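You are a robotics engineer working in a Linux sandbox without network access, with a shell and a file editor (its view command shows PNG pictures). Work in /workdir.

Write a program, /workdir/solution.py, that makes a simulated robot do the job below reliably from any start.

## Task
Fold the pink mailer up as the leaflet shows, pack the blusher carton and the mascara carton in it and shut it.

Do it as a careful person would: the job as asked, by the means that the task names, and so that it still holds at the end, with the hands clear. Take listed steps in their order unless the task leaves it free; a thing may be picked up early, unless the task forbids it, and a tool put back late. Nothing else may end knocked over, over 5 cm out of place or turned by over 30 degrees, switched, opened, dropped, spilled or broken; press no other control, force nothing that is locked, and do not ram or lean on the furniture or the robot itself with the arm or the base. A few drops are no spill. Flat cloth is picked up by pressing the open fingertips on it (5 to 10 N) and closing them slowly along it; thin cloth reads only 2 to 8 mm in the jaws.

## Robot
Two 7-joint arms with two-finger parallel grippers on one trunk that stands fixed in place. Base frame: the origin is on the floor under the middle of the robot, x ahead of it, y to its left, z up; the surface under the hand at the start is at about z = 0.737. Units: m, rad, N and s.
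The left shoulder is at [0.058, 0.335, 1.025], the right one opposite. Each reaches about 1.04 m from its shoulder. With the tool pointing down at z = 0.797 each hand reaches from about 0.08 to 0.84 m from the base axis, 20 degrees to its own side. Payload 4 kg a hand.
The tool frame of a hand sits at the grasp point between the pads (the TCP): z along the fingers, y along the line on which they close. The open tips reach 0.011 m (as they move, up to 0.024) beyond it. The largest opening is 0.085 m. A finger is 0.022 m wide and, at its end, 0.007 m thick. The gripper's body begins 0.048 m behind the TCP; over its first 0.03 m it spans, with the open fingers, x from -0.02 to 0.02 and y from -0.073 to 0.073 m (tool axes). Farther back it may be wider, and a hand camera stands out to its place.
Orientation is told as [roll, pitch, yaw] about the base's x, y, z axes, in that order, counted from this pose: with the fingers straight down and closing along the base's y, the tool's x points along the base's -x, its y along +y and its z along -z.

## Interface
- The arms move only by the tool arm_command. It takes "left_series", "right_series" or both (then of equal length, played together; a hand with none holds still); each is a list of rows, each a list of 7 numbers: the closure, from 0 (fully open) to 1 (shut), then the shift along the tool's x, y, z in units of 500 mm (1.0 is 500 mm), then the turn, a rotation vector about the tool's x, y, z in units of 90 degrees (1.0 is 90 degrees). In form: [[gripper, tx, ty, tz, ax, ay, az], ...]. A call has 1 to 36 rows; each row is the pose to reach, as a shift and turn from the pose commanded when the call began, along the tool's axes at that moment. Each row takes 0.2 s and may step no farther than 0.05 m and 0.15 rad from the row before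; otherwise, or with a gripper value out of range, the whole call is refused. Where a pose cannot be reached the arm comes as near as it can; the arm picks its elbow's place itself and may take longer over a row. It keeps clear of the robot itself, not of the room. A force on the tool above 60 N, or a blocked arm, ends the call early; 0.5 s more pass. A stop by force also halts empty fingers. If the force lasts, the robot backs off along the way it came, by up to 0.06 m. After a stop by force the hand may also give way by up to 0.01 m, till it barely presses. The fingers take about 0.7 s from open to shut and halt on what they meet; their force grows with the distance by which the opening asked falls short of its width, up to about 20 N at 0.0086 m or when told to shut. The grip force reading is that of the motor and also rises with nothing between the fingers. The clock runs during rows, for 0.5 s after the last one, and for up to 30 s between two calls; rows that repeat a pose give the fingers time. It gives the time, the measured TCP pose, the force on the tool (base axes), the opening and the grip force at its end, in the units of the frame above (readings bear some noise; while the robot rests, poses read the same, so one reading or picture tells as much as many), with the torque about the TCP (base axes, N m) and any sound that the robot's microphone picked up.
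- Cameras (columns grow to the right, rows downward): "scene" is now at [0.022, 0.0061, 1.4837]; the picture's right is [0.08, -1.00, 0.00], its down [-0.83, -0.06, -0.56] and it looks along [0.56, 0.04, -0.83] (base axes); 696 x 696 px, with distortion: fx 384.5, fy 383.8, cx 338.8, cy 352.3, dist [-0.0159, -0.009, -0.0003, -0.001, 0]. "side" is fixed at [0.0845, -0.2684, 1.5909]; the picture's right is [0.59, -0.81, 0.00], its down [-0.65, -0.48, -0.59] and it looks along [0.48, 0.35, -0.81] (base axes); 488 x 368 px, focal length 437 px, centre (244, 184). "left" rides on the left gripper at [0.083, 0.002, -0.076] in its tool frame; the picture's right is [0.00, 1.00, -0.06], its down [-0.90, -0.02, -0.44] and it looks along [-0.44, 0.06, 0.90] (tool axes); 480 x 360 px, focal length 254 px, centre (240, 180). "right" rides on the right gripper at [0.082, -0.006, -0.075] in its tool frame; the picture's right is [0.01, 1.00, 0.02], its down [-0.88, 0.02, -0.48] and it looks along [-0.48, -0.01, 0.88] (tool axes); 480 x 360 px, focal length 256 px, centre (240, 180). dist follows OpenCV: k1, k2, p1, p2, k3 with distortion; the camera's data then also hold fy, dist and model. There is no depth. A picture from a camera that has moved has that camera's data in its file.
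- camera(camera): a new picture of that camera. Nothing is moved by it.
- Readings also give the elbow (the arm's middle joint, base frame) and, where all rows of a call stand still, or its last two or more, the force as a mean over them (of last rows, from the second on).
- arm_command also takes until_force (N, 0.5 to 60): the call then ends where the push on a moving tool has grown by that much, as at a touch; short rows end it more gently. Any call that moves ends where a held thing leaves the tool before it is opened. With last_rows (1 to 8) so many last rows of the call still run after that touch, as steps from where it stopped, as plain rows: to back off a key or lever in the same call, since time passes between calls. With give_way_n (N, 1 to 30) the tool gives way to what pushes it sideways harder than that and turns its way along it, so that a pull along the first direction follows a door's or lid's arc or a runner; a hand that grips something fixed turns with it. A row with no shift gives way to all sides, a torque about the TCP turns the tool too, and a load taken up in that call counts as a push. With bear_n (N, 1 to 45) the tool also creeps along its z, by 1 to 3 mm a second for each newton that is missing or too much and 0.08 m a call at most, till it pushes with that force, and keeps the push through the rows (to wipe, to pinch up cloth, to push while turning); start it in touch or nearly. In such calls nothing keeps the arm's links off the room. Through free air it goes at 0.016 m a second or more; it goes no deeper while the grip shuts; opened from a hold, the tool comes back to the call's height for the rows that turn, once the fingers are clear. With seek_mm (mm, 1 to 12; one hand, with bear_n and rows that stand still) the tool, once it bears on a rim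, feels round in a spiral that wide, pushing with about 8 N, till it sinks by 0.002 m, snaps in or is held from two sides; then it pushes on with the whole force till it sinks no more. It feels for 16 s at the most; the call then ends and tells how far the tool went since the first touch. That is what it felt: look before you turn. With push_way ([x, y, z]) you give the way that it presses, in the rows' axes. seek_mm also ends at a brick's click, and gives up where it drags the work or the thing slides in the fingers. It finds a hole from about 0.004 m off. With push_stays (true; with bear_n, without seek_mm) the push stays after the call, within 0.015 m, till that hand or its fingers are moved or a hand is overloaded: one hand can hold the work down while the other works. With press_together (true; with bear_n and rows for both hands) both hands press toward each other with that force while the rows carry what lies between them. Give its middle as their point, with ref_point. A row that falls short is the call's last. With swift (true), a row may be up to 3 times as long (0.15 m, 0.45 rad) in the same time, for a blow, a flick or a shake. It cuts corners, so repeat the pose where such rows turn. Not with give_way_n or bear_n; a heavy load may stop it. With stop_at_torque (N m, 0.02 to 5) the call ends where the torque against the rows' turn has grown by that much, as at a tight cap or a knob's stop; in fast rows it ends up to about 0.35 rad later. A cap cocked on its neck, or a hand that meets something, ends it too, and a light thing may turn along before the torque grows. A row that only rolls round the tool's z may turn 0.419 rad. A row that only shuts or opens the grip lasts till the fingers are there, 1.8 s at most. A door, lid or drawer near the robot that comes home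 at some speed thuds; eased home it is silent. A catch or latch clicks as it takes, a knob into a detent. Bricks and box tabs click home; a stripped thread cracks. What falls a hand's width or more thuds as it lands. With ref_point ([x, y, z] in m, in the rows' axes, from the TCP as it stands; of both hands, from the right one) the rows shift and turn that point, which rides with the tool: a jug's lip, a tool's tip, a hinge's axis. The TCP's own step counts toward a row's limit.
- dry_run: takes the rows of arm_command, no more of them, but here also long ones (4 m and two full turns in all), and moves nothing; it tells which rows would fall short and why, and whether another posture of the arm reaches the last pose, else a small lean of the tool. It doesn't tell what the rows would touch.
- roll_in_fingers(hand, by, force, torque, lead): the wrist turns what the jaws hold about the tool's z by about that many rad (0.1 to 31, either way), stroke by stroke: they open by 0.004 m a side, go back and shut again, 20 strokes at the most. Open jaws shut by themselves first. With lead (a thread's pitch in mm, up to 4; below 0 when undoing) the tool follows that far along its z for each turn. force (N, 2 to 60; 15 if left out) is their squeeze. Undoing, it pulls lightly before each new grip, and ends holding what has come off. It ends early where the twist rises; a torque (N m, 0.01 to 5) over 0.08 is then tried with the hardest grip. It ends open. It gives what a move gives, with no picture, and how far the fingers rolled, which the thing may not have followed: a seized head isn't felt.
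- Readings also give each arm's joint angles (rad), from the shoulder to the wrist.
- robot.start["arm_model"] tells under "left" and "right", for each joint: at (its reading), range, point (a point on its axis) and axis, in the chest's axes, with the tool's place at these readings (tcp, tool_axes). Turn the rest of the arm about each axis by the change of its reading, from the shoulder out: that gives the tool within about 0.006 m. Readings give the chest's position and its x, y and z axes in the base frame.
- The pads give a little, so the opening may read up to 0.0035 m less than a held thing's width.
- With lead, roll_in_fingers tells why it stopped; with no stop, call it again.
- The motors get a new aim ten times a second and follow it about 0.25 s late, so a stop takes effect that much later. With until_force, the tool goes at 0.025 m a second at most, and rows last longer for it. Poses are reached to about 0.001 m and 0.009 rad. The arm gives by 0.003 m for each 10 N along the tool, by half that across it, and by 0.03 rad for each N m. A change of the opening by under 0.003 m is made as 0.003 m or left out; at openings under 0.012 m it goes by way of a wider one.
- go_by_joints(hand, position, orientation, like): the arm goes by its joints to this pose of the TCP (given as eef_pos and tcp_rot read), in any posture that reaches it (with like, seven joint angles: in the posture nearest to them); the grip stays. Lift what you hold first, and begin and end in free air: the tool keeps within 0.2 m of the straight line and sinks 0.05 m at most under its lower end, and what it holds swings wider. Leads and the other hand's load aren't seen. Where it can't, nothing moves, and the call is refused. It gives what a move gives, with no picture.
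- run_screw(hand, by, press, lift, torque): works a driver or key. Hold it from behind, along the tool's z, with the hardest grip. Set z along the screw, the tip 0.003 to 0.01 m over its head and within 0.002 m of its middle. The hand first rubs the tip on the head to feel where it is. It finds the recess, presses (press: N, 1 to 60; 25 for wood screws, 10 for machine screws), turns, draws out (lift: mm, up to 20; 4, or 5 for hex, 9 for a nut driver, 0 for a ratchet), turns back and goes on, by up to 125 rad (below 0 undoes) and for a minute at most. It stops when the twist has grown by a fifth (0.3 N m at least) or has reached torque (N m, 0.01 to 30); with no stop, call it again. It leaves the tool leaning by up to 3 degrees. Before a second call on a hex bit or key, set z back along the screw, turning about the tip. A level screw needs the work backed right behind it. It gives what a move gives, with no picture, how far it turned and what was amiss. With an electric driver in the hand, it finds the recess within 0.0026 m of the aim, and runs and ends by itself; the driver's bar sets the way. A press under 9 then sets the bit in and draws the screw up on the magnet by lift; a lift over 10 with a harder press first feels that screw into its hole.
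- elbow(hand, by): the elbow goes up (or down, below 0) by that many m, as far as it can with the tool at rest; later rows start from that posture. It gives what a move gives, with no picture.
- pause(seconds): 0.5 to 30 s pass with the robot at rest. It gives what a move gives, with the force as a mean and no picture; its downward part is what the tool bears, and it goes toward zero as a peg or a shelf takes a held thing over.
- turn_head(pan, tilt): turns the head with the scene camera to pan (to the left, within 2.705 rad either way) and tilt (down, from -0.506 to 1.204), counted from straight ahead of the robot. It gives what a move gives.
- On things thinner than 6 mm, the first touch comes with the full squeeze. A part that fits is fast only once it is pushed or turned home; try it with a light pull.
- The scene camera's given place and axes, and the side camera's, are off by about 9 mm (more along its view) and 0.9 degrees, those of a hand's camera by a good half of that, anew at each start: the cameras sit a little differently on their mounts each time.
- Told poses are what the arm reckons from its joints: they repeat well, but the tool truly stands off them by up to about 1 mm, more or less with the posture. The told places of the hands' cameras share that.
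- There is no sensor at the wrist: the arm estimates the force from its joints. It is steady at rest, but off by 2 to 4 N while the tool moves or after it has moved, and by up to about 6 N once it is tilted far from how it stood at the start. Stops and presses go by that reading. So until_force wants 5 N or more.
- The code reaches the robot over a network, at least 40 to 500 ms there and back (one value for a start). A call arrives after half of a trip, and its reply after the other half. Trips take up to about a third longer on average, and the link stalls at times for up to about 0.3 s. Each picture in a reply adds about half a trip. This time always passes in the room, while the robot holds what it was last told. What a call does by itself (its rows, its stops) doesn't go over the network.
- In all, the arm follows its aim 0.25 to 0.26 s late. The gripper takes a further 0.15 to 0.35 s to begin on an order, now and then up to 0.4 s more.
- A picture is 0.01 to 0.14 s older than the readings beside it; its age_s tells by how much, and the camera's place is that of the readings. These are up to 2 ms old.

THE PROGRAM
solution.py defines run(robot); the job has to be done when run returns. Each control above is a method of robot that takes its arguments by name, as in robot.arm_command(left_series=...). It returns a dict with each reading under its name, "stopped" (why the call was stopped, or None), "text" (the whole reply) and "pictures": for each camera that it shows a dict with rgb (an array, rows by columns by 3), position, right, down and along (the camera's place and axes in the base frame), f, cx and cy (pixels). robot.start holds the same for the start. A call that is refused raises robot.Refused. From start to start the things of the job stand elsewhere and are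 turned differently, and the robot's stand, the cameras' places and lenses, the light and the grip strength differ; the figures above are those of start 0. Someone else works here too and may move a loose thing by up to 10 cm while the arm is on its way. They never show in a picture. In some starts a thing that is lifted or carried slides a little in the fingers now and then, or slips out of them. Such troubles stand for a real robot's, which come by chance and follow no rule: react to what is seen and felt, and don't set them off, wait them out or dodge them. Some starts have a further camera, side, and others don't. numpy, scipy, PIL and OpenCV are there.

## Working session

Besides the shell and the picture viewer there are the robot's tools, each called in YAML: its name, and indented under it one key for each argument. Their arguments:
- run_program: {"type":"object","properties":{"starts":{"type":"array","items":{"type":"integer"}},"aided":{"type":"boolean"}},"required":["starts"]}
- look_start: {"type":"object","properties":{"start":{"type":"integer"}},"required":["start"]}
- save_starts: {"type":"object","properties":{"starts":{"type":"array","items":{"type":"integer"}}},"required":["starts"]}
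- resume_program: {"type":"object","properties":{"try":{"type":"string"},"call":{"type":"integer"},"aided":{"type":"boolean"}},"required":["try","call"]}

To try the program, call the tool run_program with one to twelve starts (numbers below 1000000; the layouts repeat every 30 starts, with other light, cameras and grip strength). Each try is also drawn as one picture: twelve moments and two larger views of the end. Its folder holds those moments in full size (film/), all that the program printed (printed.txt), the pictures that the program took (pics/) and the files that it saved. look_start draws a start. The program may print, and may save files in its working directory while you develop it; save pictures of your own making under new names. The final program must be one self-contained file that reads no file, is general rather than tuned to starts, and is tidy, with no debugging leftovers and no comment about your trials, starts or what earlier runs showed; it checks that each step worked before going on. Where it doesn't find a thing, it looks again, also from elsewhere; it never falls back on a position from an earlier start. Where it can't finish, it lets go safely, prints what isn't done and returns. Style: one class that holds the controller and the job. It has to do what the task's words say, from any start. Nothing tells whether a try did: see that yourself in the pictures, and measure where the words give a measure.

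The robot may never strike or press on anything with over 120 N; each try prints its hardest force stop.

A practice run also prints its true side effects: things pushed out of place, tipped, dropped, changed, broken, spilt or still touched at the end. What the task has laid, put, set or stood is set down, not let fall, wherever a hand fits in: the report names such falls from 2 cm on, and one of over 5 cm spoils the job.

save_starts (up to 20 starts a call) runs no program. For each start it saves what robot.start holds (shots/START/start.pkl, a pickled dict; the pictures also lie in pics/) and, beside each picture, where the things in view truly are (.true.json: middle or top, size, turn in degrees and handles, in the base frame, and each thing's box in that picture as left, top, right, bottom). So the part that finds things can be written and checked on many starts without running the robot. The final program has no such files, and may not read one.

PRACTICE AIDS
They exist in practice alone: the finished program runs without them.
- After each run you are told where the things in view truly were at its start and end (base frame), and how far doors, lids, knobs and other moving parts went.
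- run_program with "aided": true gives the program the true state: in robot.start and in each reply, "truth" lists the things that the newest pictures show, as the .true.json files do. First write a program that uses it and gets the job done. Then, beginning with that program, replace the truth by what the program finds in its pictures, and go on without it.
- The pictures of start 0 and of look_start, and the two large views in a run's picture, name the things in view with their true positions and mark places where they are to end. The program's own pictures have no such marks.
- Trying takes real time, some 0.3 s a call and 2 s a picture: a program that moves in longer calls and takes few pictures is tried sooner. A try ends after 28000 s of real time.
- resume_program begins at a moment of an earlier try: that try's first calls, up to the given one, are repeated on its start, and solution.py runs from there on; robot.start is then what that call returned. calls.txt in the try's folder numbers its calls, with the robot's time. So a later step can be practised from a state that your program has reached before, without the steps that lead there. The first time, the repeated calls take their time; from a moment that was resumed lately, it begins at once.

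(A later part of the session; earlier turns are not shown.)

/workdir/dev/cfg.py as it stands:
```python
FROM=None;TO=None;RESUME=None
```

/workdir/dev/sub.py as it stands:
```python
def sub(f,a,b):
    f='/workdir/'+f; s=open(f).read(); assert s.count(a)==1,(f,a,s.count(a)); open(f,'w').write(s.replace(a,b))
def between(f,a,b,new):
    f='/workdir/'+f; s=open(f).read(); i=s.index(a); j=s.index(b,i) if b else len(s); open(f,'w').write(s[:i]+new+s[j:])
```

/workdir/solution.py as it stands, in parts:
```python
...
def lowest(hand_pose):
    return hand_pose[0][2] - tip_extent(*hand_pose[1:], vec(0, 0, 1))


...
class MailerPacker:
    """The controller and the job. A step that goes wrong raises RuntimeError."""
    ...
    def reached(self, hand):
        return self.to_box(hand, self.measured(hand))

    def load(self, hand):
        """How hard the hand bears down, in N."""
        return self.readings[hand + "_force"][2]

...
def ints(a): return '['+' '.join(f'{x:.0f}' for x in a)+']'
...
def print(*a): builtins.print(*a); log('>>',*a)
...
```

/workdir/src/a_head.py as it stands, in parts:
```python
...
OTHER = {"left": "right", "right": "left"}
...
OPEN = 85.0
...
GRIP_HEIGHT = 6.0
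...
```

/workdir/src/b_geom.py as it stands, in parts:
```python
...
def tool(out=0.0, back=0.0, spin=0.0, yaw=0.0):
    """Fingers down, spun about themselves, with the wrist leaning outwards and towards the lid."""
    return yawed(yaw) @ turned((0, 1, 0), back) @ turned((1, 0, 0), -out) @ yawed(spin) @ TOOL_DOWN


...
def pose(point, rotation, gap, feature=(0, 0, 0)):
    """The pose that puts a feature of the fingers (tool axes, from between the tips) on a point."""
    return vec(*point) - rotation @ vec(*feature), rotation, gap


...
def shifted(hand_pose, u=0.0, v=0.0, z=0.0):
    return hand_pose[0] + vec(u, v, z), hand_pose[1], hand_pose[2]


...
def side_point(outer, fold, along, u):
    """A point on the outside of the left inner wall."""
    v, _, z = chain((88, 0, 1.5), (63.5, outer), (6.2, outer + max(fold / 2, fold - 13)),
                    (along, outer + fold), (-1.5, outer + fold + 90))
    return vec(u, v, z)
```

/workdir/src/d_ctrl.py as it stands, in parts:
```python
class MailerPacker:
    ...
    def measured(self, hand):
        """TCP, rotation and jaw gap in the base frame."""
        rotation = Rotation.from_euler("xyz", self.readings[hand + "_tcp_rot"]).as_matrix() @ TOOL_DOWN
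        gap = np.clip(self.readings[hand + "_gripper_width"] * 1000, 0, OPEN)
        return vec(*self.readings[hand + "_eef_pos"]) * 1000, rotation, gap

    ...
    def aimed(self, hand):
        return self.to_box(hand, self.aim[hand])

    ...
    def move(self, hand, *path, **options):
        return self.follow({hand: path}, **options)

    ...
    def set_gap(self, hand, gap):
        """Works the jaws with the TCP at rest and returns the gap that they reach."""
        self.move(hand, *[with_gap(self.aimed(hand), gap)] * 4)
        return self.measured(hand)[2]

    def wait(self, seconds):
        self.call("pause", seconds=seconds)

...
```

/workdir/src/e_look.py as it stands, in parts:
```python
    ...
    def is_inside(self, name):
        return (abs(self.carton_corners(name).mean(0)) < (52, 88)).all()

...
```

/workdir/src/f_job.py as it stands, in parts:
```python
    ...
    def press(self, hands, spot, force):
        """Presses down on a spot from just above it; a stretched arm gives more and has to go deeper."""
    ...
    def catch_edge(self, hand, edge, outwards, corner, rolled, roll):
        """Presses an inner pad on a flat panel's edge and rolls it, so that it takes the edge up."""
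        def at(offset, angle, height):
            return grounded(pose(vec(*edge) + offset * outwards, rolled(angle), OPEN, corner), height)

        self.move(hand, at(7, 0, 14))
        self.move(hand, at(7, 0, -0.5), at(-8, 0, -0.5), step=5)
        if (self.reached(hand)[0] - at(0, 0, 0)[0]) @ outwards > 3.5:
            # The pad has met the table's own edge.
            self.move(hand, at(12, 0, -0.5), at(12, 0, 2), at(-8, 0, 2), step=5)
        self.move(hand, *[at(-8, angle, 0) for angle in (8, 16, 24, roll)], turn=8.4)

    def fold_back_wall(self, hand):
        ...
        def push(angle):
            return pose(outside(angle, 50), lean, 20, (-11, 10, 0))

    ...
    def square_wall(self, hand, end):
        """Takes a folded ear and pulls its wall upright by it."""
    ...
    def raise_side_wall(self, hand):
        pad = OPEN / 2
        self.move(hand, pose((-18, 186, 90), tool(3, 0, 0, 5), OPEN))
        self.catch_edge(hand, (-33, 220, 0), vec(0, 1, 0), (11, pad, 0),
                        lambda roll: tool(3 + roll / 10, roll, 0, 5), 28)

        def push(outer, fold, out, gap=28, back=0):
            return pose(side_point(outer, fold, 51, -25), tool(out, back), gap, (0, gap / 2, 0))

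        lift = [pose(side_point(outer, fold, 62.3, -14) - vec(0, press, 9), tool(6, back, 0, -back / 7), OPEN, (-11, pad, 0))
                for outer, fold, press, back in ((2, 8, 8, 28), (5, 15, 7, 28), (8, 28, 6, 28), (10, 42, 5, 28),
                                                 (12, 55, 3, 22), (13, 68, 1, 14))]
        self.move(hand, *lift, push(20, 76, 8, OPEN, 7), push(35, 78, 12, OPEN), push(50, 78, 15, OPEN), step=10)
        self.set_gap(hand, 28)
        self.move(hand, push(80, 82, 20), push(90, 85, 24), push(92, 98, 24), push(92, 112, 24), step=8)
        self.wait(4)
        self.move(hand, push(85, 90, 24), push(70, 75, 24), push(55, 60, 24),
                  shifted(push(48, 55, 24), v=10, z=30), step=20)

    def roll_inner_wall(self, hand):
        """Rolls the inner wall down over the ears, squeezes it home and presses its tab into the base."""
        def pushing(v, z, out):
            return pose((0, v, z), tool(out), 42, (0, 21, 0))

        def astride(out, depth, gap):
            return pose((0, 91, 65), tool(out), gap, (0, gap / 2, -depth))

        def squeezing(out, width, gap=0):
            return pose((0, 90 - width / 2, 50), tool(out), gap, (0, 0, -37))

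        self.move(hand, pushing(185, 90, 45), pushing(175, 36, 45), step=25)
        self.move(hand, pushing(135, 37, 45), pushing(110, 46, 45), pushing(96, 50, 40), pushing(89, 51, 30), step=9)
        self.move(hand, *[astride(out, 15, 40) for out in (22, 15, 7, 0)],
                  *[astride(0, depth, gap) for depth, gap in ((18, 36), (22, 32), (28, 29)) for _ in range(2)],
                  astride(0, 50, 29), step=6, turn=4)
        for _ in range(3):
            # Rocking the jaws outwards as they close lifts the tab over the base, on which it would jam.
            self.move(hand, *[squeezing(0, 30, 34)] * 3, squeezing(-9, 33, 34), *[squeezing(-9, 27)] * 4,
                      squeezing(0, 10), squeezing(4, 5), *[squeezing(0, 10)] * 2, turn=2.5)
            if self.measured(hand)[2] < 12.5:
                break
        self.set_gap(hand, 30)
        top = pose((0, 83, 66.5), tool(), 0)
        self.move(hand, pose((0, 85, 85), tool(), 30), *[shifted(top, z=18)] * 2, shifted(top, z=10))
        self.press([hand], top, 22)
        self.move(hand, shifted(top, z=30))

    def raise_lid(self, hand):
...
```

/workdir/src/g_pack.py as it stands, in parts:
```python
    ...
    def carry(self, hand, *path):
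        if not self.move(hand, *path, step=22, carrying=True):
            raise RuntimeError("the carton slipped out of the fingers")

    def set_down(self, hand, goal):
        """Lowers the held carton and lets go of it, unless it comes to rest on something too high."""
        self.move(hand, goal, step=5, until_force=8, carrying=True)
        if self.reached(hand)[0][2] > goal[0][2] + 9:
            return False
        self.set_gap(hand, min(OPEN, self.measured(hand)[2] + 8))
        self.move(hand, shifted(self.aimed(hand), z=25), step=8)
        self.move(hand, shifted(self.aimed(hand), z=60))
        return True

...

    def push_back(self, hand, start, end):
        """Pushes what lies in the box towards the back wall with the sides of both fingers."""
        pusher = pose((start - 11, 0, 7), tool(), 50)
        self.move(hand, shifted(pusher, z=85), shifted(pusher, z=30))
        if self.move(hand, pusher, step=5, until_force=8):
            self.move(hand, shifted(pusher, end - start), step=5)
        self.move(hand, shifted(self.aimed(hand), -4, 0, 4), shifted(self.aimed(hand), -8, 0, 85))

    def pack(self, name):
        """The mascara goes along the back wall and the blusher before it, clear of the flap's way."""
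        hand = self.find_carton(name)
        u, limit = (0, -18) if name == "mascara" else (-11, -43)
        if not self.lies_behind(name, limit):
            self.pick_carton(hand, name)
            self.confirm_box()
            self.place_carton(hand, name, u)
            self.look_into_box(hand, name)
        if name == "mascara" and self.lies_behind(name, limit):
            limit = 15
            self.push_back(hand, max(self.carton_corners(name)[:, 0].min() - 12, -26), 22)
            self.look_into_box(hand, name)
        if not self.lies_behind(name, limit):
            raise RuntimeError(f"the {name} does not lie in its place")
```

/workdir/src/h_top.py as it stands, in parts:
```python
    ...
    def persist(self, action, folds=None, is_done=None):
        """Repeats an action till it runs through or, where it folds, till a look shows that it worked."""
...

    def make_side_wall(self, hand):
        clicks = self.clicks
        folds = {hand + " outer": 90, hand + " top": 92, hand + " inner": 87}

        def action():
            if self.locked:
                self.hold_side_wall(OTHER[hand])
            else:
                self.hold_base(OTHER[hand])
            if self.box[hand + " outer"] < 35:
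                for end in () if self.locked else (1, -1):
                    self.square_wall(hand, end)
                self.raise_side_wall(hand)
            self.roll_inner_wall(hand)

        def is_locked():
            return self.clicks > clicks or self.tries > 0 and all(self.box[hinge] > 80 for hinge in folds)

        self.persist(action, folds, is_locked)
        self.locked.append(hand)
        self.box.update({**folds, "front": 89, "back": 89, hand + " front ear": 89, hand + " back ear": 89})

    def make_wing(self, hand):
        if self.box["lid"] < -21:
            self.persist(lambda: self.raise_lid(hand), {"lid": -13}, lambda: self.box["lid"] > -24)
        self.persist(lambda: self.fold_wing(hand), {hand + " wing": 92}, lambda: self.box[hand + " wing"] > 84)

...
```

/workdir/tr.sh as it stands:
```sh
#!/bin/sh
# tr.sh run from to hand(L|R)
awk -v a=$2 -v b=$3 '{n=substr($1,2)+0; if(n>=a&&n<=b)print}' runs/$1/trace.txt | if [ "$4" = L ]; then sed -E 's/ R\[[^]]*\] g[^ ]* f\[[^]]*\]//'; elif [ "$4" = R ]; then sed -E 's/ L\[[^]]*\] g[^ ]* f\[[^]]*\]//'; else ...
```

```bash
cd /workdir && cat > dev/t_catch.py <<'E'
import sys,pickle,glob; sys.path.insert(0,'/workdir')
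import numpy as np, types
src=open('/workdir/solution.py').read(); S=types.ModuleType('S'); exec(src,S.__dict__)
for run in sys.argv[1:]:
    H=pickle.load(open(f'{run}/hist.pkl','rb')); c=S.MailerPacker.__new__(S.MailerPacker)
    def P(h,hand): c.readings=h; c.box=h['box']; return c.reached(hand)
    H=[h for h in H if 'left_eef_pos' in h and 'box' in h]
    for a,b,d in zip(H,H[1:],H[2:]):
        for hand in S.HANDS:
            p,q,r=P(a,hand),P(b,hand),P(d,hand)
            ang=np.degrees(np.linalg.norm(S.Rotation.from_matrix(p[1].T@q[1]).as_rotvec()))
            if p[2]>80 and S.lowest(p)<4 and S.lowest(q)<5 and ang>20:
                T={t['name'][12:]:t['now'] for t in b.get('truth') or [] if 'now' in t and 0.9<abs(t['now'])<15}
                print(run[-11:],a['n'],a['tag'][:5],hand[0],f"low {S.lowest(p):.1f} {S.lowest(q):.1f} f",S.ints(a[hand+'_force']),S.ints(b[hand+'_force']),*[f'{v:.0f}' for v in T.values()])
E
python dev/t_catch.py runs/036* runs/038*
```

```text
036_start13 33 back  r low 0.1 0.6 f [9 -3 2] [5 -3 -0] 2 3
036_start13 62 front l low 0.1 0.0 f [-10 1 5] [-6 0 4] 8
036_start13 125 side  l low 0.1 -0.2 f [1 10 4] [-2 7 2] 4 4
036_start13 167 side  r low 0.1 0.1 f [-2 -9 2] [2 -5 2] 3 3 1
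/036_start2 57 back  l low 2.1 1.4 f [6 1 -0] [3 3 -0] 2 3
/036_start2 88 front r low 0.2 -0.0 f [-8 -0 3] [-6 -1 3] 7
/036_start2 154 side  l low -0.1 -0.1 f [-2 11 4] [0 8 0] 4 4
/036_start2 181 side  r low 0.3 0.1 f [-1 -6 3] [0 -8 1] 2 3 2
/036_start8 33 back  r low 0.9 1.1 f [10 -5 -0] [8 -3 0] -2 2 3
/036_start8 63 front l low 0.2 -0.1 f [-12 1 2] [-8 2 1] 8
/036_start8 126 side  l low 0.3 0.1 f [-1 12 2] [-2 8 -0] 4 4
/036_start8 152 side  r low 0.4 0.3 f [-1 -8 2] [0 -9 2] 3 4 1
/038_start0 34 back  r low 0.7 0.1 f [10 -3 0] [7 -3 -2] -2 2 3
/038_start0 64 front l low -0.0 0.1 f [-13 0 6] [-10 -0 5] 9
/038_start0 128 side  l low 0.4 0.3 f [-1 11 5] [-3 9 4] 4 4
/038_start0 156 side  r low 0.1 -0.1 f [1 -8 4] [2 -6 3] 3 3 1
038_start13 33 back  r low 0.2 0.2 f [9 -3 -1] [6 -3 -1] -1 2 3
038_start13 63 front l low -0.0 -0.1 f [-11 1 7] [-6 1 4] 9
038_start13 126 side  l low -0.0 0.1 f [2 12 3] [0 10 2]
038_start13 160 side  l low 0.1 -0.0 f [1 11 3] [-3 8 3] 4 4
038_start13 186 side  r low -0.0 0.1 f [0 -8 6] [2 -6 5] 3 3 1
038_start17 34 back  l low 0.8 1.2 f [8 2 -2] [3 2 0] 2 3
038_start17 64 front r low 0.0 0.0 f [-7 -2 4] [-3 -2 1] 7
038_start17 129 side  l low -0.2 -0.1 f [0 10 6] [-2 10 3] 4 4
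038_start17 156 side  r low 0.2 0.0 f [2 -7 1] [1 -5 2] 2 3 2
/038_start2 57 back  l low 2.5 2.5 f [5 1 0] [0 0 2]
/038_start2 73 back  l low 2.2 2.1 f [6 1 -1] [2 3 -1] 2 3
/038_start2 104 front r low 0.1 -0.0 f [-8 -0 5] [-3 0 3] 6
/038_start2 170 side  l low -0.2 0.2 f [0 11 1] [-1 9 -0] 5 4
/038_start2 241 side  l low 1.1 0.4 f [1 5 6] [0 2 2]
/038_start2 276 side  l low 0.7 -0.0 f [-0 3 2] [-1 0 2]
/038_start5 35 back  l low 0.3 1.4 f [13 4 -1] [6 2 -0] -1 2 3
/038_start5 65 front r low -0.4 -0.1 f [-7 -2 1] [-5 0 -4] 7
/038_start5 130 side  l low 0.1 -0.1 f [1 12 2] [0 7 -1] 5 4
/038_start5 157 side  r low 0.0 -0.2 f [0 -9 2] [-1 -7 1] 3 3 2
/038_start8 33 back  r low 1.3 1.4 f [11 -4 -1] [8 -3 0] -4 2 3
/038_start8 63 front l low 0.0 0.2 f [-9 2 3] [-7 1 1] 8
/038_start8 127 side  l low 0.2 0.2 f [2 12 3] [-2 8 2] 4 4
/038_start8 169 side  r low 0.3 0.4 f [-1 -8 3] [1 -7 -0] 3 3 2
```

```bash
cd /workdir && python - <<'E'
import sys; sys.path.insert(0,'dev')
from sub import *
f='src/f_job.py'
sub(f,'''        if (self.reached(hand)[0] - at(0, 0, 0)[0]) @ outwards > 3.5:
            # The pad has met the table's own edge.
            self.move(hand, at(12, 0, -0.5), at(12, 0, 2), at(-8, 0, 2), step=5)
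        self.move(hand, *[at(-8, angle, 0) for angle in (8, 16, 24, roll)], turn=8.4)
''','''        rise = np.clip(lowest(self.reached(hand)), 0, 3)
        if (self.reached(hand)[0] - at(0, 0, 0)[0]) @ outwards > 3.5:
            # The pad has met the table's own edge.
            self.move(hand, at(12, 0, -0.5), at(12, 0, 2), at(-8, 0, 2), step=5)
        elif rise > 1:
            # The push bends a stretched arm upwards, off the edge.
            self.move(hand, at(5, 0, -0.5), at(0, 0, -1), at(-8, 0, -0.5 - rise), step=5)
        self.move(hand, *[at(-8, angle, -rise) for angle in (8, 16, 24, roll)], turn=8.4)
''')
sub(f,'pose((-18, 186, 90)','pose((-22, 186, 90)')
sub(f,'(-33, 220, 0)','(-37, 220, 0)')
sub(f,'''        def push(outer, fold, out, gap=28, back=0):
            return pose(side_point(outer, fold, 51, -25), tool(out, back), gap, (0, gap / 2, 0))
''','''        def push(outer, fold, along, out=24, gap=28, back=0):
            return pose(side_point(outer, fold, along, -25), tool(out, back), gap, (0, gap / 2, 0))
''')
sub(f,'62.3, -14)','62.3, -18)')
between(f,'        self.move(hand, *lift, push(20, 76','    def roll_inner_wall','''        self.move(hand, *lift, push(20, 76, 46, 8, OPEN, 7), push(35, 78, 41, 12, OPEN), push(50, 78, 40, 15, OPEN), step=10)
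        self.set_gap(hand, 28)
        self.move(hand, push(80, 82, 43, 20), push(90, 85, 47), push(92, 98, 49), push(92, 112, 50), step=8)
        self.wait(4)
        self.move(hand, push(85, 90, 51), push(70, 75, 51), push(55, 60, 51), shifted(push(48, 55, 51), v=10, z=30), step=20)

''')
sub(f,'''        self.press([hand], top, 22)
        self.move(hand, shifted(top, z=30))
''','''        clicks = self.clicks
        for force in (24, 34, 44):
            if self.clicks == clicks:
                self.press([hand], top, force)
        self.move(hand, shifted(top, z=30))
''')
f='src/h_top.py'
between(f,'    def make_side_wall','    def make_wing','''    def make_side_wall(self, hand):
        clicks = self.clicks
        hinges = [f"{hand} {part}" for part in ("outer", "top", "inner")]
        raised, rolled = dict(zip(hinges, (47, 48, 18))), dict(zip(hinges, (90, 92, 87)))
        hold = partial(self.hold_side_wall if self.locked else self.hold_base, OTHER[hand])

        def raise_it():
            hold()
            for end in () if self.locked else (1, -1):
                self.square_wall(hand, end)
            self.raise_side_wall(hand)

        def roll_it():
            hold()
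            self.roll_inner_wall(hand)

        def is_locked():
            return self.clicks > clicks or self.tries > 1 and min(self.box[hinge] for hinge in hinges) > 75

        self.persist(raise_it, raised, lambda: self.box[hand + " outer"] > 33)
        self.persist(roll_it, rolled, is_locked)
        self.locked.append(hand)
        self.box.update({**rolled, "front": 89, "back": 89, hand + " front ear": 89, hand + " back ear": 89})

''')
f='src/g_pack.py'
between(f,'    def set_down','    def push_back','''    def set_down(self, hand, goal, short=0):
        """Lowers the held carton short of its goal, slides it there and lets go, unless it lands too high."""
        landing = shifted(goal, -short)
        self.move(hand, shifted(landing, z=min(24, self.aimed(hand)[0][2] - goal[0][2])), landing,
                  step=5, until_force=8, carrying=True)
        if self.reached(hand)[0][2] > goal[0][2] + 9:
            return False
        self.move(hand, shifted(self.aimed(hand), short), step=4)
        self.set_gap(hand, min(OPEN, self.measured(hand)[2] + 8))
        self.move(hand, shifted(self.aimed(hand), z=25), step=8)
        self.move(hand, shifted(self.aimed(hand), z=60))
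        return True

    def place_carton(self, hand, name, u):
        """Sets the held carton down in the mailer, or back on the table if it does not go in."""
        goal = pose((u, 0, GRIP_HEIGHT + 3), tool(spin=90 if name == "mascara" else 0), self.aimed(hand)[2])
        beside = shifted(goal, -30 - u, 195, 12)
        way_in = [beside, shifted(beside, z=66), shifted(goal, -30 - u, 0, 78), shifted(goal, z=72)]
        if self.is_inside(name):
            self.carry(hand, shifted(self.aimed(hand), z=22), shifted(goal, z=22))
        else:
            self.carry(hand, shifted(self.aimed(hand), z=15), *way_in)
        if not self.set_down(hand, goal, 0 if name == "mascara" else 9):
            self.carry(hand, *way_in[::-1])
            self.set_down(hand, shifted(beside, 30, 0, -15))
            raise RuntimeError(f"the {name} did not go down into the mailer")

''')
sub(f,'(-11, -43)','(-8, -43)')
E
cat dev/sub.py; sh mk.sh dev/aided.py dev/cfg.py; python dev/smoke.py 2 | tail -5; cat dev/smoke.py
```

```text
def sub(f,a,b):
    f='/workdir/'+f; s=open(f).read(); assert s.count(a)==1,(f,a,s.count(a)); open(f,'w').write(s.replace(a,b))
def between(f,a,b,new):
    f='/workdir/'+f; s=open(f).read(); i=s.index(a); j=s.index(b,i) if b else len(s); open(f,'w').write(s[:i]+new+s[j:])
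1290 solution.py
#338 t603 lid LID=91 T=88 |off [-0 -0 -0] moved [0 0 -0] q1.00 cf 0.99/1
>> The mailer is folded, packed and shut.
 mascara[33 0 12]y90t0 blusher[-8 0 12]y90t0 clicks 2
The mailer is folded, packed and shut.
robot time 603
"""Runs solution.py on the kinematic mock with drawn pictures; folds happen by magic."""
import sys,os; sys.path.insert(0,'/workdir/dev')
from mock import Mock,pickle
from layouts import truth
os.makedirs('/tmp/smoke',exist_ok=True); os.chdir('/tmp/smoke'); os.system('rm -f *')
exec(compile(open('/workdir/solution.py').read(),'/workdir/solution.py','exec'))
N=int(sys.argv[1]) if len(sys.argv)>1 else 0; T=truth(N); m=T['pink mailer']
B={'x':m['centre'][0]*1000,'y':m['centre'][1]*1000,'z':m['centre'][2]*1000-1.5,'yaw':m['yaw']+90,**dict.fromkeys(HINGES,0.)}
C={k:dict(zip(('x','y','z','yaw','length','width','height'),(t['centre'][0]*1000,t['centre'][1]*1000,B['z'],t['yaw'],*np.multiply(t['size'],1000)))) for k in CARTONS for t in [T[k+' carton']]}
Z=dict.fromkeys(MOUNTS,0.)
class Cam(Mock):
    def reply(s):
        r=super().reply()
        for h in HANDS:
            p=r[h+'_eef_pos'].copy(); low=(B['z']+2.6+tip_reach(0))/1000
            if s.g[h]<0.001: p[2]=max(p[2],low)
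            r[h+'_eef_pos']=p; r[h+'_gripper_force']=0.; r[h+'_force']=np.array([0,0,22. if s.__dict__.get('pressing') else 0])
        r['text']=s.__dict__.pop('heard',''); return r
    def turn_head(s,**k): return s.reply()
    def camera(s,camera):
        st=pickle.load(open(f'/workdir/shots/{N}/start.pkl','rb')); v=dict(st['pictures'][camera],camera=camera)
        if camera!='scene':
            R=s.cmd[camera][1]@(Rotation.from_euler('xyz',st[camera+'_tcp_rot']).as_matrix()@TOOL_DOWN).T
            v.update(position=s.reply()[camera+'_eef_pos']+R@(v['position']-st[camera+'_eef_pos']),**{k:R@v[k] for k in ('right','down','along')})
        im=np.zeros_like(v['rgb']); im[:]=(130,120,100); im[filled(v,outlines(v,box_faces,{**Z,**B}))>0]=(170,100,140)
        free=clear_of_box(v,{**Z,**B},0)|clear_of_box(v,{**Z,**B},1) if B['front']>50 else 1
        for k,col in (('mascara',(22,22,24)),('blusher',(75,40,120))): im[(filled(v,outlines(v,carton_faces,{**Z,**C[k]}))&free)>0]=col
        v['rgb']=im; del v['camera']
        tr=[dict(name='pink mailer',centre=[B['x']/1000,B['y']/1000],yaw=B['yaw']-90,tilt=0,foot_top_z=[B['z']/1000])]+[dict(name='pink mailer '+n,now=B[k]) for k,n in globals().get('NAMES',{}).items()]
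        tr+=[dict(name=k+' carton',centre=[c['x']/1000,c['y']/1000,c['z']/1000+.009],yaw=c['yaw'],tilt=0,size=T[k+' carton']['size']) for k,c in C.items()]
        return {'stopped':None,'text':'taken','pictures':{camera:v},'truth':tr}
R=Cam(N); P=MailerPacker
def hook(name,before=None,after=None):
    f=getattr(P,name)
    def g(s,*a,**k):
        if before: before(s,*a)
        try: return f(s,*a,**k)
        finally:
            if after: after(s,*a)
    setattr(P,name,g)
def put(name,u): C[name].update(x=B['x']+u,y=B['y'],z=B['z']+3,yaw=90)
hook('look',lambda s,f=None:B.update(f or {}))
hook('drag',None,lambda s,*a:B.update({k:s.box[k] for k in PLACE}))
hook('press',lambda *a:setattr(R,'pressing',1),lambda *a:setattr(R,'pressing',0))
hook('hold_side_wall',lambda *a:setattr(R,'thick',.009),lambda *a:setattr(R,'thick',.003))
hook('pick_carton',lambda s,h,n:setattr(R,'thick',C[n]['width' if n=='mascara' else 'length']/1000))
hook('place_carton',None,lambda s,h,n,u:(put(n,u),setattr(R,'thick',.003)))
hook('push_back',None,lambda *a:put('mascara',33))
hook('roll_inner_wall',lambda *a:setattr(R,'heard','heard: click'))
run(R); os.system('cat log.txt 2>/dev/null | cut -c1-200'); sys.stdout.write(f'robot time {R.t:.0f}\n')
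```

```bash
cd /workdir && python - <<'E'
import sys; sys.path.insert(0,'dev')
from sub import *
f='src/f_job.py'
sub(f,'''            if self.measured(hand)[2] < 12.5:
                break
''','''            if self.measured(hand)[2] < 12.5:
                break
        else:
            raise RuntimeError("the inner wall jams")
''')
sub(f,'(24, 34, 44)','(24, 33, 42)')
E
sh mk.sh dev/aided.py dev/cfg.py; python dev/smoke.py 2 | tail -2
```

```text
1292 solution.py
The mailer is folded, packed and shut.
robot time 603
```

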